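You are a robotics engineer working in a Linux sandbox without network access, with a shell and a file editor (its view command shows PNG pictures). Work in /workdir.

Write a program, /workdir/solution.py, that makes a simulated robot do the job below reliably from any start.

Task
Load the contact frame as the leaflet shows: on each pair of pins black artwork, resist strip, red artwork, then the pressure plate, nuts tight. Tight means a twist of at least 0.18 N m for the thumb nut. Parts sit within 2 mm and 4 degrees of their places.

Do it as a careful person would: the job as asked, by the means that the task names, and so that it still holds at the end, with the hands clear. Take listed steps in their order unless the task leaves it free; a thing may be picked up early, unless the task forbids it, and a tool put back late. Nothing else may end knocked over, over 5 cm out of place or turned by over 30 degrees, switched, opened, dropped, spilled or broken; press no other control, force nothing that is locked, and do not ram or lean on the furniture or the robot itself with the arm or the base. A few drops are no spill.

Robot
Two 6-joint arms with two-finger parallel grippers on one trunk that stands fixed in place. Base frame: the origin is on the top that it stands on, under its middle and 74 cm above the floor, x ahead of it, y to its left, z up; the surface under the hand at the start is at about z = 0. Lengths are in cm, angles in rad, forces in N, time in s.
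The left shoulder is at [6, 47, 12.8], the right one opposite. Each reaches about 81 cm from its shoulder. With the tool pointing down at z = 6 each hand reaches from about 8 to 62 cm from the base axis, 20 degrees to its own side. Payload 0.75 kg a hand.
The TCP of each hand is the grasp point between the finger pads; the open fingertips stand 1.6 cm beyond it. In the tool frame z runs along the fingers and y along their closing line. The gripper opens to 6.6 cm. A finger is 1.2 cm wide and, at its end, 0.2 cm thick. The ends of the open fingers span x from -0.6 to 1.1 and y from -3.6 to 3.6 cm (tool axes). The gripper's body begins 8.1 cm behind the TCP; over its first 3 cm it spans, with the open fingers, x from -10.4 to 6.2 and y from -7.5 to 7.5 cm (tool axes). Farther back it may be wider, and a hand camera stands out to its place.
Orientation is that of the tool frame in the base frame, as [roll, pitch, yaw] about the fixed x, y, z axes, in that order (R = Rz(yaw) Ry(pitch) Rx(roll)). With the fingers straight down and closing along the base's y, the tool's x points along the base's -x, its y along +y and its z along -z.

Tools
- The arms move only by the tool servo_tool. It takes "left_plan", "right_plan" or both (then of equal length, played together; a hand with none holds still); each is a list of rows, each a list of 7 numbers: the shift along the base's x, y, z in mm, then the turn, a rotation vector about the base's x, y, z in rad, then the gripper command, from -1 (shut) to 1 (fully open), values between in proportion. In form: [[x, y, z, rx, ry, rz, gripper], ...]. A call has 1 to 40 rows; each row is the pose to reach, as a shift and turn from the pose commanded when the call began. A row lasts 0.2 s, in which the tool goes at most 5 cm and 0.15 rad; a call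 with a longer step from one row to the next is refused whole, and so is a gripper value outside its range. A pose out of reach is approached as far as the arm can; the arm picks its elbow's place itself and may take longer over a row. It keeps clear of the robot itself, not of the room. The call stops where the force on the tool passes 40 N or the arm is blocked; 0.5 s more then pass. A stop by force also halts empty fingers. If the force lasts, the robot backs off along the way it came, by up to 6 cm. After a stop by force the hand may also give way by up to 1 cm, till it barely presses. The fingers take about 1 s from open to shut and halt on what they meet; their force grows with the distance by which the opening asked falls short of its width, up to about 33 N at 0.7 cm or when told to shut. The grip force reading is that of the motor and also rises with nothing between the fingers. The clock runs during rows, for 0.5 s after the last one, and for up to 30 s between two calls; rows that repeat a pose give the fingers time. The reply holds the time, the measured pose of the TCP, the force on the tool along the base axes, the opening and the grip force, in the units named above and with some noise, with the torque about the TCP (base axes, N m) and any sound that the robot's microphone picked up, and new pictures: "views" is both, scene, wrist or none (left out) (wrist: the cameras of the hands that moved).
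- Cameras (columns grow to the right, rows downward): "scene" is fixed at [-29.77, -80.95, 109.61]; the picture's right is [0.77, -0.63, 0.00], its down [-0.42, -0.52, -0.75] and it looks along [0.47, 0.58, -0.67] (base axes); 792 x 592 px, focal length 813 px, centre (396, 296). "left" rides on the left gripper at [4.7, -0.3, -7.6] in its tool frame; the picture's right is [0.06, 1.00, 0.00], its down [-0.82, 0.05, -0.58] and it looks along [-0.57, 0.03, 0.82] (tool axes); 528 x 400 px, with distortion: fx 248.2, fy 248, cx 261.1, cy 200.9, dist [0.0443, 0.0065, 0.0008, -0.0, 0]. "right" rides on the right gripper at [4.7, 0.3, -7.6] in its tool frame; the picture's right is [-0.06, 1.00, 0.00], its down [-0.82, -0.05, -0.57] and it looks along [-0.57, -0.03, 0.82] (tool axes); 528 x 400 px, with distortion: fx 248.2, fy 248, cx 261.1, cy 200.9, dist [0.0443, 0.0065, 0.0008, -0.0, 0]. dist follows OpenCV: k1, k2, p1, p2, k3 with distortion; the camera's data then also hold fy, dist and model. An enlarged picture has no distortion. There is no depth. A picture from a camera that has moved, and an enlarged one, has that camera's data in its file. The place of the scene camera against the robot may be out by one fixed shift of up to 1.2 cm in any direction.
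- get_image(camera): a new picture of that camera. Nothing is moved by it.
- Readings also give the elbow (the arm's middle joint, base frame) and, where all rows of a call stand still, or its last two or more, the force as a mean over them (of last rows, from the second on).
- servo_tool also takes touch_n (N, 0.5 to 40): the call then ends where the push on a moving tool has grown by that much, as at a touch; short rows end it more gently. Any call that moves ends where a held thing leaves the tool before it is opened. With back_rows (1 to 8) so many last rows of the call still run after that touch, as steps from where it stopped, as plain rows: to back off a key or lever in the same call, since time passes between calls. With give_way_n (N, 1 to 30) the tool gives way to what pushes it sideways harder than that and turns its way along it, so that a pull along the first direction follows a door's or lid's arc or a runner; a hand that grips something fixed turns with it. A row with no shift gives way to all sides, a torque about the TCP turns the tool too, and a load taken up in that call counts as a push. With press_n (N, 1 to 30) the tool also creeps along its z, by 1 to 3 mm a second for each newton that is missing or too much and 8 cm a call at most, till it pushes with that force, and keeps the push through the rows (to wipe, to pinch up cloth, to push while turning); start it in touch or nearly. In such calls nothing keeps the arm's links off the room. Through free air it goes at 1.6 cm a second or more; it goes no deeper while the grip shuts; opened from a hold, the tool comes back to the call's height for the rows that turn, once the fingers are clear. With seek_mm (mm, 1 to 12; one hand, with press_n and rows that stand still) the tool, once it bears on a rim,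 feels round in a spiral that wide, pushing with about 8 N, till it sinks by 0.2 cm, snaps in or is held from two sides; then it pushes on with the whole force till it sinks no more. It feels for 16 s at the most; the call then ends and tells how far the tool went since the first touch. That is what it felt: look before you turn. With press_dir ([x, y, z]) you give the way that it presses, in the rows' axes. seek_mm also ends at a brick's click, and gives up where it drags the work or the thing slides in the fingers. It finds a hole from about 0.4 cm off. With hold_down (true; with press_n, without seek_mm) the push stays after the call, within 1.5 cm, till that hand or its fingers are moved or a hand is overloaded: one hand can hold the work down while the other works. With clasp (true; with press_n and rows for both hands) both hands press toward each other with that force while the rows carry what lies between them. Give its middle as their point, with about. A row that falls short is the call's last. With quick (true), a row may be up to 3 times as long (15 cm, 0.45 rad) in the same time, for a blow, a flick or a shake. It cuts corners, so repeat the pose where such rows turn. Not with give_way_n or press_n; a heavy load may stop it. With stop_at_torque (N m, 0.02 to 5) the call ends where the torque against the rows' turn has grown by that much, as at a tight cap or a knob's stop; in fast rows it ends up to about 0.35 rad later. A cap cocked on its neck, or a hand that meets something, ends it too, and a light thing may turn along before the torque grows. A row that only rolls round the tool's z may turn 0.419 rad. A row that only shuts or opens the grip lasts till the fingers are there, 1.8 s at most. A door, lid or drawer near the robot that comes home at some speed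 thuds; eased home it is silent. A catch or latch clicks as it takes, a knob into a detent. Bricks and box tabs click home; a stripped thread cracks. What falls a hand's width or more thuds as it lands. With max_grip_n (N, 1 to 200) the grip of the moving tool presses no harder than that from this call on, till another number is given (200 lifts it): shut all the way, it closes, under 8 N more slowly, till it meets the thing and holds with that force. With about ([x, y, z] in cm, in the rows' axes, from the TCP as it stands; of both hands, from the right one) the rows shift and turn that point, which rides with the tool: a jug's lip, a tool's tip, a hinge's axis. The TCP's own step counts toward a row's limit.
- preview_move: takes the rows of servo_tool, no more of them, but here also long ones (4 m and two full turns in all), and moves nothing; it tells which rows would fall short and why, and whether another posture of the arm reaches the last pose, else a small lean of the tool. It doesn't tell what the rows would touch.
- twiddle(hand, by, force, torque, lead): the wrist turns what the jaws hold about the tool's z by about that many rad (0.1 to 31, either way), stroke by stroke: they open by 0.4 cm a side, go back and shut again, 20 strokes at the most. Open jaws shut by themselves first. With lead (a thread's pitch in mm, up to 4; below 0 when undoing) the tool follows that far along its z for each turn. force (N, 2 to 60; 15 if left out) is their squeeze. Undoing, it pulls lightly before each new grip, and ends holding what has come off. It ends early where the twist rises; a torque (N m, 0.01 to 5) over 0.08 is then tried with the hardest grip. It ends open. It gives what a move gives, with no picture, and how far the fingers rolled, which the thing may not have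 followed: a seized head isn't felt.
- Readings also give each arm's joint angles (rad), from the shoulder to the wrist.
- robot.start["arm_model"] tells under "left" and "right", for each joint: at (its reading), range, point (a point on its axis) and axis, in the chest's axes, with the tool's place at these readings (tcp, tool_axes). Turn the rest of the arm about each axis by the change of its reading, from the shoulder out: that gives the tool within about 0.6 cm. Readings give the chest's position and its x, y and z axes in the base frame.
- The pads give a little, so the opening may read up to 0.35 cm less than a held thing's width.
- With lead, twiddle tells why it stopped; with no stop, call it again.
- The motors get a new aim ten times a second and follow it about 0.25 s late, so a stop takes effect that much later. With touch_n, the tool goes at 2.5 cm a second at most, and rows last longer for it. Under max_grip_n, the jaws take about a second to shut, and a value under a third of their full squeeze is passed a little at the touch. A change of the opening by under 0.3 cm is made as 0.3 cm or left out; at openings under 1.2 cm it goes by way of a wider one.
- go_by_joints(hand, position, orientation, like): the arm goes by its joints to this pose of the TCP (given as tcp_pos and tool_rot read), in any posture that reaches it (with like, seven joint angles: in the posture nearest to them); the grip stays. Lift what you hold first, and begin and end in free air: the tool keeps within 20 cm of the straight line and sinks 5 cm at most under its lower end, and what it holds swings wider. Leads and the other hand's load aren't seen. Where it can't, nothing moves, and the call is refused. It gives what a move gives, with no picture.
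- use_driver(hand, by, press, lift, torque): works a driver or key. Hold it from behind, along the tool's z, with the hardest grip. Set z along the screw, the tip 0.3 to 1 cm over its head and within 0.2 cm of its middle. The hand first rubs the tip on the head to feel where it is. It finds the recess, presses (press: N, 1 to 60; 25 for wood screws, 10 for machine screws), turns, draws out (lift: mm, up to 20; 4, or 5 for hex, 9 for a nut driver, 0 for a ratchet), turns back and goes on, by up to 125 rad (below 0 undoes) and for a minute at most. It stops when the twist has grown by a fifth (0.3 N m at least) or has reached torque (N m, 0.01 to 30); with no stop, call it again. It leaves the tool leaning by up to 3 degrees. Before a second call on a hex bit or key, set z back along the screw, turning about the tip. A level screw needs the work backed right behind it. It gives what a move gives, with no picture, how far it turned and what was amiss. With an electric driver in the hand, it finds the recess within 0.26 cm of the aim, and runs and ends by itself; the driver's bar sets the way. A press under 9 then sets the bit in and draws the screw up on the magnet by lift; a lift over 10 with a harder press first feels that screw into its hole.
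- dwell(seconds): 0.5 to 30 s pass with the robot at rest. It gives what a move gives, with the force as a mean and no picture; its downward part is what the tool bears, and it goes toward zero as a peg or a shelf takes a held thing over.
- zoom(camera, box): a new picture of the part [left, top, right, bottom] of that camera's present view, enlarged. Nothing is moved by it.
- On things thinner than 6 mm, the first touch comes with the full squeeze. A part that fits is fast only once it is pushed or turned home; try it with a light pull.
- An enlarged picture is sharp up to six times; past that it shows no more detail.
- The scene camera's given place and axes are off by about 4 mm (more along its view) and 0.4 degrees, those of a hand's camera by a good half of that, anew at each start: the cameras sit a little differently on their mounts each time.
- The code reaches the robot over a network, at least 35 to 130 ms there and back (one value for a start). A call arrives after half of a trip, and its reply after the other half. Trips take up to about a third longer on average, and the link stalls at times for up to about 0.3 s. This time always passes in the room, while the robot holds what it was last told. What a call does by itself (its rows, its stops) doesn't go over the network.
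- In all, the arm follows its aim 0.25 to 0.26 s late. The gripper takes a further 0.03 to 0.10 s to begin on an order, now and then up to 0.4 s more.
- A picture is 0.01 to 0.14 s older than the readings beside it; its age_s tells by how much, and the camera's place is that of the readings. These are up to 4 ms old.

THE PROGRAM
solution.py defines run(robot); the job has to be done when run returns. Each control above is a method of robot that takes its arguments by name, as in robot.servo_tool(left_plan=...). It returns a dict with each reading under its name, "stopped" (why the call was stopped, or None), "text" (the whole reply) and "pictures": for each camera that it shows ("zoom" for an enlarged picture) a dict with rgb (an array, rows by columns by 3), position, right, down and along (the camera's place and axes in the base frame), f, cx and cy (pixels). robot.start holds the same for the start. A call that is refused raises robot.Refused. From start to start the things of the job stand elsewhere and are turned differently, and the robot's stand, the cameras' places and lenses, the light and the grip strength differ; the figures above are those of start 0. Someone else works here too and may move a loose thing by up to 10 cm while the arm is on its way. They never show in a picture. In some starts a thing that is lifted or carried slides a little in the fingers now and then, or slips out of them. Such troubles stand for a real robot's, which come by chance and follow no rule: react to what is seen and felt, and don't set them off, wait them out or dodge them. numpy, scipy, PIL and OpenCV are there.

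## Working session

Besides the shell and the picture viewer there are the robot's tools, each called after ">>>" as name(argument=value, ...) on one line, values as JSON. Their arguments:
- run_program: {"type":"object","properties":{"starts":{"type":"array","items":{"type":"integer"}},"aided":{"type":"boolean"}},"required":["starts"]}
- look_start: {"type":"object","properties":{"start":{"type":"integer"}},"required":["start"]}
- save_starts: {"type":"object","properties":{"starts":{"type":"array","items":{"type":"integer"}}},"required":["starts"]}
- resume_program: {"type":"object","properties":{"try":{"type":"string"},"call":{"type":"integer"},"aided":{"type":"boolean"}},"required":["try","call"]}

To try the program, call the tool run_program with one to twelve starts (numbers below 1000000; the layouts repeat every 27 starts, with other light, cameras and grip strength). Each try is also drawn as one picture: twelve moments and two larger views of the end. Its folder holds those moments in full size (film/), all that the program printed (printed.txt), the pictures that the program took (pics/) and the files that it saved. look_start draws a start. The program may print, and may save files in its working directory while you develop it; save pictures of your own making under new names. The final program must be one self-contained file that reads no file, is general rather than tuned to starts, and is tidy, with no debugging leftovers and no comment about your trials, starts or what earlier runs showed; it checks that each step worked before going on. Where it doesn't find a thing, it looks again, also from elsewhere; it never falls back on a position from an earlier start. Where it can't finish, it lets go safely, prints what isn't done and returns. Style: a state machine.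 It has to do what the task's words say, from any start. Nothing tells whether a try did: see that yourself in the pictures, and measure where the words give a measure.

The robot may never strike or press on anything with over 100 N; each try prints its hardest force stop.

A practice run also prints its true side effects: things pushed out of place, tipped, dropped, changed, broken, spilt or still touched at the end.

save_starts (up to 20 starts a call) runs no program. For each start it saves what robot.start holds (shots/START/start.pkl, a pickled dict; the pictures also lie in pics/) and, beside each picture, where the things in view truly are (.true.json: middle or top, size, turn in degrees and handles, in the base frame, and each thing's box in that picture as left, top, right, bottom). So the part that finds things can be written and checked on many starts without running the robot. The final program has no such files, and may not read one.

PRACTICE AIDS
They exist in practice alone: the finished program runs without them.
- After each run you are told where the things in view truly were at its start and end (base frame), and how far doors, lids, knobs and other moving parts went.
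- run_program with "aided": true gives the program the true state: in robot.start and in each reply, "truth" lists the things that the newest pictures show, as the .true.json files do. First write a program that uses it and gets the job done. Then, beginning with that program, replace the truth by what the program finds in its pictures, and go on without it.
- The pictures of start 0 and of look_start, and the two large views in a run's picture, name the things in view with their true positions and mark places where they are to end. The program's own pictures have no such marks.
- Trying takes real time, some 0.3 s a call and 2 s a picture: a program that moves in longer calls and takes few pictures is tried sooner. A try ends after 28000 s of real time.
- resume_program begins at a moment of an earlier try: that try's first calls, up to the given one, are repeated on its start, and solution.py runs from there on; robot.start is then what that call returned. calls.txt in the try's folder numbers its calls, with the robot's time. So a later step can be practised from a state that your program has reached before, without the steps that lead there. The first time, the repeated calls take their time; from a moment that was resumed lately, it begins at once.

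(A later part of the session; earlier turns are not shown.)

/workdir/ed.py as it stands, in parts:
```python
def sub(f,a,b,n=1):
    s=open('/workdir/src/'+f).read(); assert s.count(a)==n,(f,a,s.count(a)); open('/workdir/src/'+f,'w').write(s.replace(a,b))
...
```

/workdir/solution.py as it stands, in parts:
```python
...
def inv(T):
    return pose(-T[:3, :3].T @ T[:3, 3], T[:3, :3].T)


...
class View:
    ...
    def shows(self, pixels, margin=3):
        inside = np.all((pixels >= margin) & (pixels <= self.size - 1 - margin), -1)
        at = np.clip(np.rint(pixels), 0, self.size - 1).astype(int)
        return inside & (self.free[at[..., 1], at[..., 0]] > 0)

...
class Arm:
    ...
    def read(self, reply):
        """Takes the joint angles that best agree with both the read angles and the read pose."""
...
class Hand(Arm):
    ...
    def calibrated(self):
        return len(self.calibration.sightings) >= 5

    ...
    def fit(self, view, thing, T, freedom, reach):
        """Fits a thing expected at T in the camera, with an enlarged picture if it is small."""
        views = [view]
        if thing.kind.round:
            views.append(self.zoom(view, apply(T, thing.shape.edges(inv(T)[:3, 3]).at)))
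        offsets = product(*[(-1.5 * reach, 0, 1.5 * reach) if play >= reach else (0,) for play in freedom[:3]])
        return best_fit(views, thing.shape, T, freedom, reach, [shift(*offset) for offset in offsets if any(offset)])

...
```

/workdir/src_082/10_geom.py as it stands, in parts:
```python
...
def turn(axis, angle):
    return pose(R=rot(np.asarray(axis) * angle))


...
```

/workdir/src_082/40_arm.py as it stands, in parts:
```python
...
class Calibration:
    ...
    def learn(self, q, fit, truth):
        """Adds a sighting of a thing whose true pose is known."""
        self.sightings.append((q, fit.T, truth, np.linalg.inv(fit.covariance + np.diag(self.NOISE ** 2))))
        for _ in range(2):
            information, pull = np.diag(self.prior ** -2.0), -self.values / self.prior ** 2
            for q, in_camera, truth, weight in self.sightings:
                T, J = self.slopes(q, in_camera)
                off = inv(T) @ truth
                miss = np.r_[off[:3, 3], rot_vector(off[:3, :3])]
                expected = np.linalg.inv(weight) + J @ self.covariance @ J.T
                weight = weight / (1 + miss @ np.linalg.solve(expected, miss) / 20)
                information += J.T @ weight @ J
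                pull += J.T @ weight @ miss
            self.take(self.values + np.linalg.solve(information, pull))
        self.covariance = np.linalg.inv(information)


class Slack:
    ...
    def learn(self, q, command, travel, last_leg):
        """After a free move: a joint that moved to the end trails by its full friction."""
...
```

```bash
cd /workdir; cat src/30_shapes.py src/35_search.py; cat trace.py | head -150
```

```text
# ---------------------------------------------------------------------------
# The things' shapes. Each has its origin in the middle of its underside.
# ---------------------------------------------------------------------------


def reverse(tone):
    return -np.asarray(tone)


class Pin:
    radius, length = 0.397, 3.4

    def __init__(self, sunk=0.0):
        self.sunk = sunk
        self.solids = [rod((0, 0), self.radius, (sunk, self.length - 0.12))]

    def edges(self, eye):
        top = circle((0, 0, self.length), 0.275, EITHER, count=12)
        rim = circle((0, 0, self.length - 0.12), self.radius, EITHER, count=16)
        sides = rod_sides(eye, (0, 0), self.radius, (self.sunk + 0.1, self.length - 0.2), EITHER)
        return Edges.join([top, rim, sides])


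class HeldPin(Pin):
    """A pin between the fingers, which shows both its ends."""

    def edges(self, eye):
        return Edges.join([circle((0, 0, 0.12), self.radius, EITHER, count=32),
                           circle((0, 0, self.length), 0.275, EITHER),
                           circle((0, 0, self.length - 0.12), self.radius, EITHER),
                           rod_sides(eye, (0, 0), self.radius, (0.15, 1.6), EITHER)])


class Holder:
    half, top = (7.8, 1.4), 1.4
    sockets = [(x, 0.0, 0.4) for x in (-6.0, -2.0, 2.0, 6.0)]
    solids = [block((0, 0), half, (0, top))]

    def edges(self, eye):
        return box_outline(eye, (0, 0), self.half, (0, self.top), DARK, silhouette=True)


class Frame:
    half, base, top, stud_top = (7.98, 11.98), 1.135, 2.4, 5.4
    beds, studs = (-5.0, 5.0), (-10.0, 10.0)
    sockets = [(x, y, 1.2) for y in (-5.0, 5.0) for x in (-5.6, 5.6)]
    body = ([block((0, 0), half, (0, base))] + [block((0, y), (6.9, 1.9), (1.2, 2.4)) for y in beds]
            + [rod((0, y), 0.3, (1.2, 5.34)) for y in studs])

    def __init__(self, seats=()):
        self.seats = seats

    @property
    def solids(self):
        return self.body + [solid.placed(shift(*seat.at))
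                            for seat in self.seats if seat.filled for solid in seat.shape.solids]

    def edges(self, eye):
        parts = [box_outline(eye, (0, 0), self.half, (0, self.base), BRIGHT, 0.4, 0.3)]
        for y in self.beds:
            stack = [seat for seat in self.seats if seat.filled and seat.at[:2] == (0, y)]
            parts.append(stack[-1].shape.outline(eye, 0.3).placed(shift(*stack[-1].at)) if stack
                         else box_outline(eye, (0, y), (6.9, 1.9), (0, self.top), BRIGHT))
        parts += [rod_sides(eye, (0, y), 0.3, (1.5, 5.3), EITHER, 0.5) for y in self.studs]
        for seat in self.seats[:len(self.sockets)]:
            parts.append(seat.shape.edges(eye - seat.at).placed(shift(*seat.at)) if seat.filled
                         else circle((*seat.at[:2], self.top), 0.4, DARK))
        return Edges.join(parts)


class Strip:
    """An artwork or a resist strip; its length lies along x."""
    half, holes = (6.75, 2.5), (-5.6, 5.6)

    def __init__(self, tone, thickness, face, hole):
        self.tone, self.top, self.face, self.hole = tone, thickness, face, hole
        self.solids = [block((0, 0), self.half, (0, thickness))]

    def outline(self, eye, weight=1.0):
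        return box_outline(eye, (0, 0), self.face, (0, self.top), self.tone, weight)

    def edges(self, eye):
        parts = [self.outline(eye)]
        parts += [circle((x, 0, self.top), self.hole, reverse(self.tone)) for x in self.holes]
        return Edges.join(parts)


class Berth:
    """The stretch of the two rails on which one strip lies."""
    top = 1.4
    solids = [block((x, 0), (0.55, 4.0), (0, 1.4)) for x in (-3.6, 3.6)]


class Plate:
    """The pressure plate; its length lies along y and its handle along x."""
    half, top, handle_top = (4.2, 11.8), 0.8, 3.4
    solids = ([block((0, y), (4.2, half), (0, 0.8)) for y, half in ((-9.9, 1.9), (0, 2.0), (9.9, 1.9))]
              + [block((x, 0), (0.35, 11.8), (0, 0.8)) for x in (-3.85, 3.85)]
              + [block((0, 0), (2.5, 0.7), (top, handle_top))])

    def edges(self, eye):
        parts = [box_outline(eye, (0, 0), self.half, (0, self.top), DARK, silhouette=True)]
        parts += [box_outline(eye, (0, y), (3.5, 3.0), (self.top, 0), reverse(DARK), silhouette=True)
                  for y in (-5.0, 5.0)]
        return Edges.join(parts)


class Nut:
    radius, top, pitch, ribs = 1.28, 1.6, 0.1, 24
    solids = [rod((0, 0), radius, (0, top - 0.05))]

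    def edges(self, eye):
        return Edges.join([circle((0, 0, self.top), 1.26, EITHER, count=48),
                           circle((0, 0, self.top), 0.335, DARK)])


class Leaflet:
    """The board that leans back along x, with its origin in the middle of its lower edge."""
    face = shift(z=0.3) @ turn(Y_AXIS, 30 * DEG)
    solids = [block((0.3, 0), (0.3, 21.0), (0, 29.7)).placed(face)]

    def edges(self, eye):
        parts = [line((0, -21, 0), (0, 21, 0), Z_AXIS, BRIGHT, step=0.5)]
        parts += [line((0, y, 0), (0, y, 5), -y * Y_AXIS / 21, BRIGHT, step=0.25) for y in (-21, 21)]
        return Edges.join(parts).placed(self.face)
# ---------------------------------------------------------------------------
# Searching a picture for a shape that may lie anywhere on the bench
# ---------------------------------------------------------------------------


def colours_inside(view, shape, T):
    """The colours just inside a shape's outline, and how red the picture's bright parts are."""
    edges = seen_edges(shape, inv(T)[:3, 3])
    edges = edges.only((edges.tone == edges.tone[0]).all(1) & (np.abs(edges.along[:, 2]) < 0.1))
    edges = edges.only(project_edges(view, edges, T)[2])
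    pixels = view.pixels(apply(T, edges.at + 0.45 * edges.inward))
    colours = view.sample(pixels[None])[0] if len(pixels) else np.full((1, 3), np.nan)
    return colours, np.percentile(view.rgb[::4, ::4, 0], 90)


def colour_of(view, shape, T):
    """Whether the picture is dark, red or bright just inside a shape's outline."""
    colours, light = colours_inside(view, shape, T)
    red, green, blue = np.median(colours, axis=0)
    if red < 0.75 * light:
        return DARK if green < 0.4 * red + 6 else None
    if green < 0.55 * red and blue > 0.85 * green - 22:
        return RED
    return BRIGHT if green > 0.44 * red else None


def is_partly_dark(view, shape, T):
    colours, light = colours_inside(view, shape, T)
    return np.mean(colours[:, 0] < 0.6 * light) > 0.15


def at_rest(kind, camera, fit):
    """The pose that a fit gives, laid flat along the line of sight where that agrees with it."""
    T, eye = camera @ fit.T, camera[:3, 3]
    top = apply(T, (0, 0, kind.height))
    doubt = norm(top - eye) if kind.holds else np.inf
    for rest in kind.rests:
        if abs(T[2, 3] - rest) < 0.03 * doubt and tilt_of(T) < 0.004 * doubt:
            top = eye + (top - eye) * (eye[2] - rest - kind.height) / (eye[2] - top[2])
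            return flat_pose(*top[:2], rest, yaw_of(T))
    return T


class Overhead:
    """A part of the bench as one view shows it, redrawn from straight above.

    With askew, parts are also sought that have fallen onto other things.
    """
    STEP, WAYS = 0.2, 24
    RISE = 2.6
    TUMBLES = [shift(z=z) @ pose(R=rot(np.array(tilt) * DEG)) for z in (0.0, RISE / 2, RISE)
               for tilt in ((0, 0, 0), (20, 0, 0), (-20, 0, 0), (0, 14, 0), (0, -14, 0))]

    def __init__(self, view, camera, middle, half, askew=False):
        self.view, self.camera, self.askew = view, camera, askew
        spans = [np.arange(centre - half, centre + half, self.STEP) for centre in middle[:2]]
        self.grid = np.stack(np.meshgrid(*spans), -1)
        self.levels = {}

    def level(self, height):
        """Colour slopes along x and y of what lies at this height, and where the view shows it."""
        if height not in self.levels:
            points = apply(inv(self.camera), np.insert(self.grid, 2, height, axis=2))
            pixels = self.view.pixels(points)
            image = self.view.sample(pixels)
            slopes = [cv2.Sobel(image, cv2.CV_32F, dx, 1 - dx) / 8 for dx in (1, 0)]
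            self.levels[height] = slopes, self.view.shows(pixels) & (points[..., 2] > 1)
        return self.levels[height]

    def edge_map(self, heights, tone, way):
        """From 0 to 1: is there such an edge nearby, with its inside toward this way?"""
        angle, maps = way * 2 * np.pi / self.WAYS, []
        cos, sin = np.float32(np.cos(angle)), np.float32(np.sin(angle))
        for height in heights:
            (dx, dy), shown = self.level(height)
            across, along = dx * cos + dy * sin, dy * cos - dx * sin
            if any(tone):
                across, along = across @ np.float32(tone), np.abs(along @ np.float32(tone))
            else:
                across, along = (np.sqrt((v * v) @ np.ones(3, np.float32)) for v in (across, along))
            strength = np.maximum(across - 1.5 * along, 0)
            maps.append(np.where(shown, strength / (strength + 2 + 0.5 * along), np.float32(0.25)))
        return cv2.dilate(np.max(maps, axis=0), np.ones((2, 2), np.uint8))

    def matches(self, like):
        """The poses at which the level edges of a thing like this match best."""
        kind, edges = like.kind, seen_edges(like.shape, 1000 * Z_AXIS)
        level = np.flatnonzero(np.abs(edges.along[:, 2]) < 0.1)
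        edges = edges.only(level[::max(1, len(level) // 60)])
        heights, match = kind.levels, kind.match
        if self.askew and kind.holds:
            heights, match = heights + (heights[-1] + self.RISE,), 0.8 * match
        pad, (rows, columns) = int(kind.size / self.STEP) + 2, self.grid.shape[:2]
        best, best_yaw, maps = np.zeros((rows, columns), np.float32), np.zeros((rows, columns)), {}
        for yaw in yaw_of(like.T) + np.linspace(-kind.swing, kind.swing, int(5 * kind.swing * kind.size) + 1):
            turned, score = edges.placed(turn(Z_AXIS, yaw)), np.zeros_like(best)
            ways = np.arctan2(turned.inward[:, 1], turned.inward[:, 0]) * self.WAYS / (2 * np.pi)
            cells = np.rint(turned.at[:, :2] / self.STEP).astype(int) + pad
            for (x, y), tone, way in zip(cells, edges.tone, np.rint(ways).astype(int) % self.WAYS):
                key = (tuple(tone), way)
                if key not in maps:
                    maps[key] = np.pad(self.edge_map(heights, *key), pad, constant_values=0.25)
                score += maps[key][y:y + rows, x:x + columns]
            best_yaw[score > best] = yaw
            best = np.maximum(best, score)
        for _ in range(8):
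            row, column = np.unravel_index(best.argmax(), best.shape)
            if best[row, column] > match * len(edges.at):
                yield flat_pose(*self.grid[row, column], np.mean(kind.rests), best_yaw[row, column])
            cv2.circle(best, (int(column), int(row)), int(2.0 / self.STEP), 0, -1)

    def find(self, like, shown=0.72):
        """The fits of the things like this one that the view shows, the best first."""
        kind, reach = like.kind, max(0.6, 0.25 * like.kind.size - 3)
        starts = self.TUMBLES if self.askew and kind.holds else []
        starts = starts[::5] if kind.round else starts
        fits = [best_fit([self.view], like.shape, inv(self.camera) @ T, kind.play, reach, starts)
                for T in self.matches(like)]
        fits = sorted((fit for fit in fits if fit.support > kind.support and fit.shown > shown / 2),
                      key=lambda fit: -fit.support)

        def stands_alone(k):
            sight = unit(fits[k].T[:3, 3])
            return all(norm(np.cross(other.T[:3, 3], sight)) > 0.5 * kind.size + 1 for other in fits[:k])

        return [fit for k, fit in enumerate(fits) if fit.shown > shown and fit.spread < 0.5 and stands_alone(k)
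                and kind.colour in (None, colour_of(self.view, like.shape, fit.T))]

    def things(self, kind, needed):
        """All things of a kind that the view shows. Pins are sought in the sockets of their holder."""
        if kind is not PIN:
            return [Thing(kind, at_rest(kind, self.camera, fit), spread=fit.spread)
                    for fit in self.find(Thing(kind, np.eye(4)))]
        found = []
        for holder in self.things(HOLDER, 1):
            pins = [Thing(PIN, holder.T @ shift(*at), spread=holder.spread) for at in Holder.sockets]
            fits = [fit_shape([self.view], pin.shape, inv(self.camera) @ pin.T, 0.15 * np.array(PIN.play), 0.3)
                    for pin in pins]
            pins = [pin for pin, fit in zip(pins, fits)
                    if fit.confirms(0.7, 0.6) and colour_of(self.view, pin.shape, fit.T) is BRIGHT]
            found += [holder] + pins if len(pins) >= min(needed, 2) else []
        return found
# ---- tracing (development only)
LOG=open('log.txt','w',buffering=1); CALLS=[0]; DBG={'fits':True}
def log(*a): print('[%d]'%CALLS[0],*a,file=LOG)
class Counting:
    def __init__(s,r): s.r=r; s.start=r.start; s.Refused=r.Refused; s.t=0
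    def __getattr__(s,n):
        f=getattr(s.r,n)
        def g(**k):
            CALLS[0]+=1; r=f(**k); s.t=r.get('t',s.t)
            if 'left_wrist_torque' in r: s.tq=r['left_wrist_torque'][2]
            if 'truth' in r: s.truth=r['truth']
            if n in('servo_tool','dwell'):
                x=[l for l in extra(r) if not l.startswith(('servo_tool','dwell'))]
                if r['stopped'] or any(w in r['text'] for w in('sound','thud','click','crack','reach','short')): log('REPLY',r['stopped'],[l for l in x if not l.startswith('stopped')])
            if n=='preview_move' and 'every row is in reach' not in r['text']: log('   preview',r['text'][:DBG.get('n',260)].replace('\n',' | '))
            return r
        return g
_fit=fit_shape; INSEARCH=[0]
_best=best_fit
def best_fit(views,shape,T,freedom,reach,starts,**k):
    r=_best(views,shape,T,freedom,reach,starts,**k)
    if not INSEARCH[0]:
        im=draw(views[-1],shape,r.T); cv2.putText(im,'%d s%.2f v%.2f'%(CALLS[0],r.support,r.shown),(330,18),0,.55,(255,255,255),1,cv2.LINE_AA); save(im,type(shape).__name__)
        log('   fit d%03d'%NSAVE[0],type(shape).__name__,'s%.2f v%.2f d%.0f'%(r.support,r.shown,norm(T[:3,3])),show(inv(T)@r.T))
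    return r
def wrapm(cls,name,fmt=None,search=False):
    f=getattr(cls,name)
    def g(s,*a,**k):
        INSEARCH[0]+=search
        try: r=f(s,*a,**k)
        except Exception as e:
            if fmt: log('  ',name,'RAISED',e)
            raise
        finally: INSEARCH[0]-=search
        if fmt:
            t=fmt(s,a,r)
            if t: log('  ',name,t)
        return r
    setattr(cls,name,g)
def th(t): return '%s(%.1f,%.1f,%.2f|%.0f)'%(t.kind.name,*t.at,yaw_of(t.T)/DEG)
def hl(T): z=T[:3,2]; return 'tips%s head%.0f lean%.0f'%(apply(T,FINGERTIP).round(1),wrap(yaw_of(T)+np.pi)/DEG,np.arcsin(T[2,0])/DEG)
wrapm(Overhead,'find',None,True); wrapm(Overhead,'things',lambda s,a,r:' '.join(th(t) for t in r),True)
wrapm(Hand,'first_allowed',lambda s,a,r:a[0] and '%s n%d '%(s.side,len(a[0]))+('None' if r is None else 'k%d cost%.1f %s'%([c is r for c in a[0]].index(True),r.cost,hl(r.T))))
wrapm(Arm,'set_fingers',lambda s,a,r:'%s -> %s tips%s'%(a,r,apply(s.tool,FINGERTIP)))
wrapm(Arm,'dip',lambda s,a,r:'%.2f mark%s'%(a[0],apply(inv(s.bench.frame.T)@s.tool,apply(s.load.T,s.load.kind.marks) if s.load else FINGERTIP).round(2).tolist()))
wrapm(Arm,'settle',lambda s,a,r:'miss %.2f %.2f'%s.miss(*a[:2]))
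wrapm(Arm,'roll',lambda s,a,r:s.grip==-1 and '%.2f q6 %.2f tw %.2f open %.2f %s'%(a[0],s.q[5],s.twist,s.opening,apply(s.tool,NUT_IN_HAND)))
def tyaw(s):
    t=[t for t in getattr(s.robot,'truth',[]) if t['name']=='thumb nut' and norm((np.array(t['centre'])-s.tool[:3,3])[:2])<4]
    return t and t[0]['yaw']
wrapm(Hand,'knurl',lambda s,a,r:'%.1f truth %s'%(r/DEG,tyaw(s)),True); wrapm(Hand,'tighten',lambda s,a,r:str(r))
wrapm(Hand,'sight',lambda s,a,r:('nut at %s'%(s.camera@r.T)[:3,3]) if a[0].kind is NUT else None)
_col=colour_of
def colour_of(view,shape,T):
    r=_col(view,shape,T)
    if r is None and isinstance(shape,(Nut,Leaflet,Frame)): log('   no colour',type(shape).__name__,T[:3,3])
    return r
for st in State:
    if st is not State.DONE:
        def mk(n):
            f=getattr(Job,n)
            def g(s):
                if n!='next_step': log(n.upper(),'t=%.0f'%s.robot.t,s.hand.side,(s.seat.kind.name,s.seat.at) if s.seat else '',th(s.part) if s.part else '')
                if n=='recover':
                    log('TROUBLE',s.trouble)
                    if not isinstance(s.trouble,Trouble):
                        import traceback; tb=''.join(traceback.format_exception(type(s.trouble),s.trouble,s.trouble.__traceback__)); log('UNFORESEEN',tb); print('UNFORESEEN',tb[-100:])
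                return f(s)
            setattr(Job,n,g)
        mk(st.name.lower())
wrapm(Hand,'sees_seated',lambda s,a,r:'' if r else 'NO')
def run(robot):
    t0=time.process_time(); j=Job(Counting(robot)); j.run(); print('cpu %.0f'%(time.process_time()-t0),[round(s.twist,2) for s in j.bench.seats[-2:]])
_col2=colour_of
def colour_of(view,shape,T):
    r=_col2(view,shape,T)
    if isinstance(shape,Pin):
        c=view.sample(view.pixels(apply(T,[(0,0,3.4)]))[None])[0,0]; log('   pin colour',r is BRIGHT,c.round(),np.percentile(view.rgb[::4,::4,0],90),'d%.0f'%norm(T[:3,3]))
    return r
_settle=Arm.settle; _go=Arm.go; INSET=[]
def settle_(s,T,*a,**k):
    INSET.append([])
    try: return _settle(s,T,*a,**k)
    finally:
        L=INSET.pop()
        if len(L)>3 or sys.exc_info()[0]:
            for l in L: log('      go',l)
def go_(s,T,touching=False):
    _go(s,T,touching)
    if INSET: INSET[-1].append('%s dq%s lead%s q%s'%((apply(s.tool,FINGERTIP)-apply(T,FINGERTIP)).round(2),((s.q-s.posture(T))*1e3).round(1),((s.command-s.q)*1e3).round(1),s.q.round(2)))
Arm.settle=settle_; Arm.go=go_
def colvals(view,shape,T):
    edges = seen_edges(shape, inv(T)[:3, 3])
    edges = edges.only((edges.tone == edges.tone[0]).all(1) & (np.abs(edges.along[:, 2]) < 0.1))
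    edges = edges.only(project_edges(view, edges, T)[2])
    if len(edges.at) == 0: return None
    pixels = view.pixels(apply(T, edges.at + 0.45 * edges.inward))
    return [int(v) for v in np.r_[np.median(view.sample(pixels[None])[0], axis=0),np.percentile(view.rgb[::4, ::4, 0], 90)]]
COL=open('col.txt','w',buffering=1)
_hf=Hand.fit
def hf(s,view,thing,*a):
    r=_hf(s,view,thing,*a)
    if thing.kind in (BLACK,RESIST,RED_FILM,PLATE): print(CALLS[0],thing.kind.name.split()[0],'%.2f %.2f'%(r.support,r.shown),colvals(view,thing.shape,r.T),_col(view,thing.shape,r.T) is thing.kind.colour,file=COL)
    return r
Hand.fit=hf
_sf=Arm.set_fingers
def sf(s,opening,force=None):
    a=apply(s.tool,FINGERTIP); sd=s.slack.sides(s.q,s.command); r=_sf(s,opening,force); d=apply(s.tool,FINGERTIP)-a
    if opening==0 and abs(d[2])>0.12: log('   RISE',d,'sides',sd,'fric',(s.slack.values[6:12]*1e3).round(1))
    return r
Arm.set_fingers=sf
```

```bash
cd /workdir; for r in 074 075 076 077 078 079 080 081 082 083 087 088 089 090; do for d in runs/${r}_start*; do [ -f $d/log.txt ] && grep -B1 "TROUBLE" $d/log.txt | grep -v '^--' | paste - - | sed -E "s/\[[0-9]+\] RECOVER t=[0-9]+ //; s/\([-0-9., ]+\)\)//; s/\[[0-9]+\] TROUBLE//; s/; the commanded.*//; s/the left hand stopped: stopped in row [0-9]+ \(left hand\)://" | sed "s|^|$(basename $d) |"; done; done | cut -c1-150 | grep -v 083_start136 | grep -v 087_start159 | head -120; ls -d runs/07[4-9]* runs/08* runs/09* | wc -l
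```

```text
076_start80 left ('resist strip',  resist strip(37.6,26.4,2.14|11)	 the left hand is held off [40.4 27.3  2.9]
077_start84 left ('red artwork',  	 the contact frame is not seen at [31.7 19.   0. ]
077_start84 left ('red artwork',  	 the contact frame is not seen at [31.7 19.1  0. ]
077_start84 left ('red artwork',  	 the contact frame is not seen at [31.7 19.1  0. ]
077_start84 left ('red artwork',  	 the contact frame is not seen at [31.6 19.1  0. ]
079_start85 left ('pressure plate',  	 dropped at [43. 20.  9.]
079_start86 left ('red artwork',  	 dropped at [48. 37. 10.]
079_start87 left ('black artwork',  	 dropped at [39.  3. 10.]
079_start87 left ('black artwork',  	 dropped at [34. 36. 10.]
079_start87 left ('resist strip',  	 dropped at [37. 29. 10.]
079_start87 left ('pressure plate',  	 dropped at [38. 19. 10.]
079_start88 left ('black artwork',  	 dropped at [35. -8. 10.]
079_start88 left ('red artwork',  	 dropped at [38. 39. 10.]
079_start88 left ('pressure plate',  	 dropped at [14. 23.  8.]
079_start89 left ('black artwork',  	 dropped at [37. 33. 10.]
079_start89 left ('resist strip',  	  the held thing left the tool
079_start89 left ('resist strip',  resist strip(50.5,35.1,1.75|66)	  the held thing left the tool
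079_start89 left ('red artwork',  	 dropped at [35. 27. 11.]
079_start89 left ('red artwork',  red artwork(38.6,30.0,0.73|-79)	 the left hand is held off [38.7 31.2  1.7]
079_start91 left ('black artwork',  	 dropped at [32.  8. 10.]
079_start91 left ('black artwork',  black artwork(34.8,3.2,0.00|-1)	 the left hand cannot reach [46.4  2.8  1.5]
079_start91 left ('black artwork',  black artwork(34.6,2.9,0.00|1)	 the left hand is held off [33.4  2.9  2.1]
079_start91 left ('resist strip',  	 dropped at [31. 24. 11.]
079_start91 left ('resist strip',  	 the resist strip is not in its place
079_start91 left ('resist strip',  resist strip(22.7,26.5,2.24|-10)	  the force on the tool passed its limit at 48 N (the readings are from after the 
079_start91 left ('resist strip',  resist strip(22.7,26.5,2.25|-10)	  the force on the tool passed its limit at 45 N (the readings are from after the 
079_start91 left ('resist strip',  resist strip(22.7,26.5,2.26|-10)	  the force on the tool passed its limit at 40 N (the readings are from after the 
079_start91 left ('resist strip',  resist strip(22.7,26.5,2.24|-10)	  the force on the tool passed its limit at 52 N (the readings are from after the 
079_start91 left ('resist strip',  resist strip(22.7,26.6,2.25|-10)	  the force on the tool passed its limit at 47 N (the readings are from after the 
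079_start91 left ('resist strip',  resist strip(22.7,26.6,2.25|-10)	  the force on the tool passed its limit at 51 N (the readings are from after the 
079_start91 left ('resist strip',  resist strip(22.7,26.5,2.23|-10)	  the force on the tool passed its limit at 57 N (the readings are from after the 
079_start91 left ('resist strip',  resist strip(22.7,26.6,2.27|-10)	  the force on the tool passed its limit at 43 N (the readings are from after the 
079_start91 left ('resist strip',  resist strip(22.7,26.6,2.24|-10)	  the force on the tool passed its limit at 46 N (the readings are from after the 
079_start92 left ('black artwork',  	 dropped at [32. 41.  9.]
079_start92 left ('resist strip',  	 dropped at [35. 28. 11.]
079_start92 left ('resist strip',  resist strip(32.3,35.5,0.64|-23)	  the force on the tool passed its limit at 40 N (the readings are from after the 
079_start92 left ('resist strip',  resist strip(32.3,35.5,0.63|-23)	  the force on the tool passed its limit at 40 N (the readings are from after the 
079_start92 left ('resist strip',  resist strip(32.2,35.5,0.63|-23)	  the force on the tool passed its limit at 48 N (the readings are from after the 
079_start92 left ('resist strip',  resist strip(39.5,32.3,0.81|-18)	 the left hand is held off [40.7 32.2  1.8]
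079_start92 left ('resist strip',  resist strip(39.5,32.3,0.80|-18)	 the left hand is held off [38.5 33.   1.8]
079_start92 left ('resist strip',  resist strip(39.5,32.3,0.73|-18)	 the left hand is held off [42.3 31.7  1.8]
079_start92 left ('resist strip',  resist strip(36.4,34.2,0.00|-6)	 the left hand is held off [37.6 34.   1.4]
079_start92 left ('resist strip',  resist strip(36.4,34.2,0.00|-6)	 the left hand is held off [37.5 34.1  1.4]
079_start92 left ('resist strip',  resist strip(36.4,34.2,0.00|-6)	 the left hand is held off [37.6 34.1  1.4]
079_start92 left ('resist strip',  resist strip(36.4,34.2,0.00|-6)	  the force on the tool passed its limit at 40 N (the readings are from after the s
079_start92 left ('resist strip',  resist strip(36.4,34.2,0.00|-6)	  the force on the tool passed its limit at 44 N (the readings are from after the s
079_start92 left ('resist strip',  resist strip(36.4,34.2,0.00|-6)	  the force on the tool passed its limit at 51 N (the readings are from after the s
079_start92 left ('resist strip',  resist strip(36.4,34.1,0.00|-6)	 the left hand is held off [37.6 34.   1.4]
079_start92 left ('resist strip',  resist strip(36.4,34.2,0.00|-6)	 the left hand is held off [37.6 34.   1.4]
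079_start92 left ('resist strip',  resist strip(36.4,34.2,0.00|-6)	 the left hand is held off [37.6 34.   1.4]
080_start100 left ('resist strip',  	  the held thing left the tool
080_start102 left ('resist strip',  	  the held thing left the tool
080_start102 left  	 the left hand is held off [31.6 10.2  6.2]
080_start103 left  	 the fingers slid off the nut
080_start104 left ('red artwork',  red artwork(43.1,-4.0,1.40|85)	 the left hand is held off [43.  -4.9  2.3]
080_start105 left  	  the held thing left the tool
080_start109 left ('black artwork',  black artwork(33.3,40.6,0.00|-90)	 the black artwork is not seen at [33.3 40.6  0. ]
081_start115 left ('pressure plate',  pressure plate(10.6,23.7,0.00|-9)	 the pressure plate is not seen at [10.6 23.7  0. ]
081_start116 left ('resist strip',  resist strip(32.6,-4.8,1.40|90)	 the resist strip has left the fingers
081_start118 left ('black artwork',  black artwork(39.2,-3.6,1.40|79)	  the held thing left the tool
082_start125 left ('pressure plate',  pressure plate(45.4,15.1,0.00|-1)	 the pressure plate is not seen at [45.4 15.1  0. ]
082_start125 left ('pressure plate',  pressure plate(45.6,25.0,0.00|-2)	 the pressure plate is not seen at [45.6 25.   0. ]
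082_start130 left ('red artwork',  red artwork(55.2,-4.5,1.40|-74)	 the left hand is held off [53.3  1.5  1.9]
082_start134 left ('pressure plate',  pressure plate(47.2,19.7,0.00|-6)	 the pressure plate is not seen at [47.2 19.7  0. ]
082_start135 left ('thumb nut',  thumb nut(17.9,13.1,0.00|-0)	 the thumb nut is not seen at [17.9 13.1  0. ]
083_start139 left ('black artwork',  	  the held thing left the tool
083_start141 left ('resist strip',  resist strip(34.9,-2.5,1.40|81)	  the held thing left the tool
083_start141 left ('red artwork',  red artwork(41.1,43.5,1.40|-82)	  the held thing left the tool
083_start143 left ('register pin',  	 the left hand is held off [36.7 13.2  5.7]
083_start143 left  	 the left hand is held off [30.7  8.8  6.2]
083_start147 left ('register pin',  register pin(18.4,38.1,0.40|80)	 the register pin is not seen at [18.4 38.1  0.4]
087_start152 left ('pressure plate',  pressure plate(44.6,16.5,0.00|-1)	 the pressure plate is not seen at [44.6 16.5  0. ]
087_start154 left ('black artwork',  	  the held thing left the tool
087_start157 left ('red artwork',  red artwork(56.9,-4.1,1.40|-74)	 the left hand is held off [55.   1.9  1.9]
088_start163 left ('black artwork',  black artwork(31.5,43.5,-1.22|88)	  the force on the tool passed its limit at 49 N (the readings are from after t
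088_start164 left ('thumb nut',  thumb nut(14.5,15.5,0.00|-0)	 the thumb nut is not seen at [14.5 15.5  0. ]
088_start165 left ('pressure plate',  pressure plate(46.6,16.0,0.00|5)	 the pressure plate is not seen at [46.6 16.   0. ]
089_start170 left ('resist strip',  	  the held thing left the tool
089_start170 left ('resist strip',  	 the resist strip is not in its place
089_start170 left ('thumb nut',  	 the contact frame is not seen at [31.7 19.4  0. ]
089_start174 left ('register pin',  register pin(18.9,41.7,0.40|80)	 the register pin is not seen at [18.9 41.7  0.4]
089_start176 left ('thumb nut',  thumb nut(25.0,-14.2,0.00|0)	 the thumb nut is not seen at [ 25.  -14.2   0. ]
089_start177 left ('resist strip',  	  the held thing left the tool
089_start177 left ('resist strip',  resist strip(43.1,35.1,1.40|-31)	 the left hand is held off [42.1 35.7  2.4]
089_start177 left ('resist strip',  resist strip(43.3,35.1,1.40|-31)	 the left hand is held off [40.8 36.6  2.4]
089_start177 left ('red artwork',  red artwork(40.8,-6.9,1.40|76)	  the held thing left the tool
089_start178 left ('black artwork',  black artwork(41.9,-6.7,1.40|89)	 the left hand is held off [41.9 -7.7  2.3]
090_start190 left ('red artwork',  red artwork(46.5,-5.7,1.40|81)	  the held thing left the tool
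090_start190 left ('pressure plate',  	  the held thing left the tool
112
```

```bash
cd /workdir; cp -r src src_090; python3 - <<'E'
p='src/10_geom.py'
s=open(p).read()
doc='''"""Loads the contact frame as its leaflet shows.

The order is: four register pins; on each pair of them a black artwork, a resist strip and a red artwork; the
pressure plate; two thumb nuts, tightened in turn.

Things are found by fitting models of their edges to the pictures. The frame serves as the target against which the
arm and its camera are calibrated. Each part is measured again between the fingers, let go only once it has gone in,
and looked at afterwards. The state machine that leads through all this is the class Job at the end of the file.
"""
'''
if not s.startswith('"""'): open(p,'w').write(doc+s)
E
./mk.sh; awk 'length>120' solution.py; python3 -m pyflakes solution.py 2>&1 | head; grep -nE "open\(|pickle|truth|print\(|TODO|debug|start [0-9]" solution.py
python3 - <<'E'
import ast,re,collections
src=open('/workdir/solution.py').read(); t=ast.parse(src)
names=[n.name for n in ast.walk(t) if isinstance(n,(ast.FunctionDef,ast.ClassDef))]
for n in t.body:
    if isinstance(n,ast.Assign):
        for tg in n.targets:
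            names+= [e.id for e in ast.walk(tg) if isinstance(e,ast.Name)]
for n in set(names):
    if len(re.findall(r'\b'+n+r'\b',src))<2: print('once:',n)
E
```

```text
2053 solution.py
python3.13: No module named pyflakes
857:    """What lies between the readings and the truth: joint offsets, the arm's base, the camera's mount."""
897:    def learn(self, q, fit, truth):
899:        self.sightings.append((q, fit.T, truth, np.linalg.inv(fit.covariance + np.diag(self.NOISE ** 2))))
902:            for q, in_camera, truth, weight in self.sightings:
904:                off = inv(T) @ truth
1807:                print(f"{state.name}: {trouble}")
2049:        print("Not done: " + "; ".join(left) + "." if left else "The contact frame is loaded and its nuts are tight.")
once: inspect
once: give_up
once: recover
once: check
once: survey
once: next_step
once: pass_on
once: slide_out
once: draw_holder
once: find_part
once: find_frame
```

```bash
cd /workdir; cat > /tmp/e.py <<'E'
from ed import *
sub('40_arm.py','What lies between the readings and the truth: joint','What lies between the readings and the real arm: joint')
sub('40_arm.py','def learn(self, q, fit, truth):','def learn(self, q, fit, known):')
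sub('40_arm.py','Adds a sighting of a thing whose true pose is known.','Adds a sighting of a thing whose pose on the bench is known.')
sub('40_arm.py','(q, fit.T, truth, np','(q, fit.T, known, np')
sub('40_arm.py','for q, in_camera, truth, weight in','for q, in_camera, known, weight in')
sub('40_arm.py','off = inv(T) @ truth','off = inv(T) @ known')
E
PYTHONPATH=. python3 /tmp/e.py; ./mk.sh; grep -n truth solution.py; awk 'length>120' solution.py; sed -n 866p solution.py; python3 -c "import solution; print('ok')"
```

```text
2053 solution.py

ok
```

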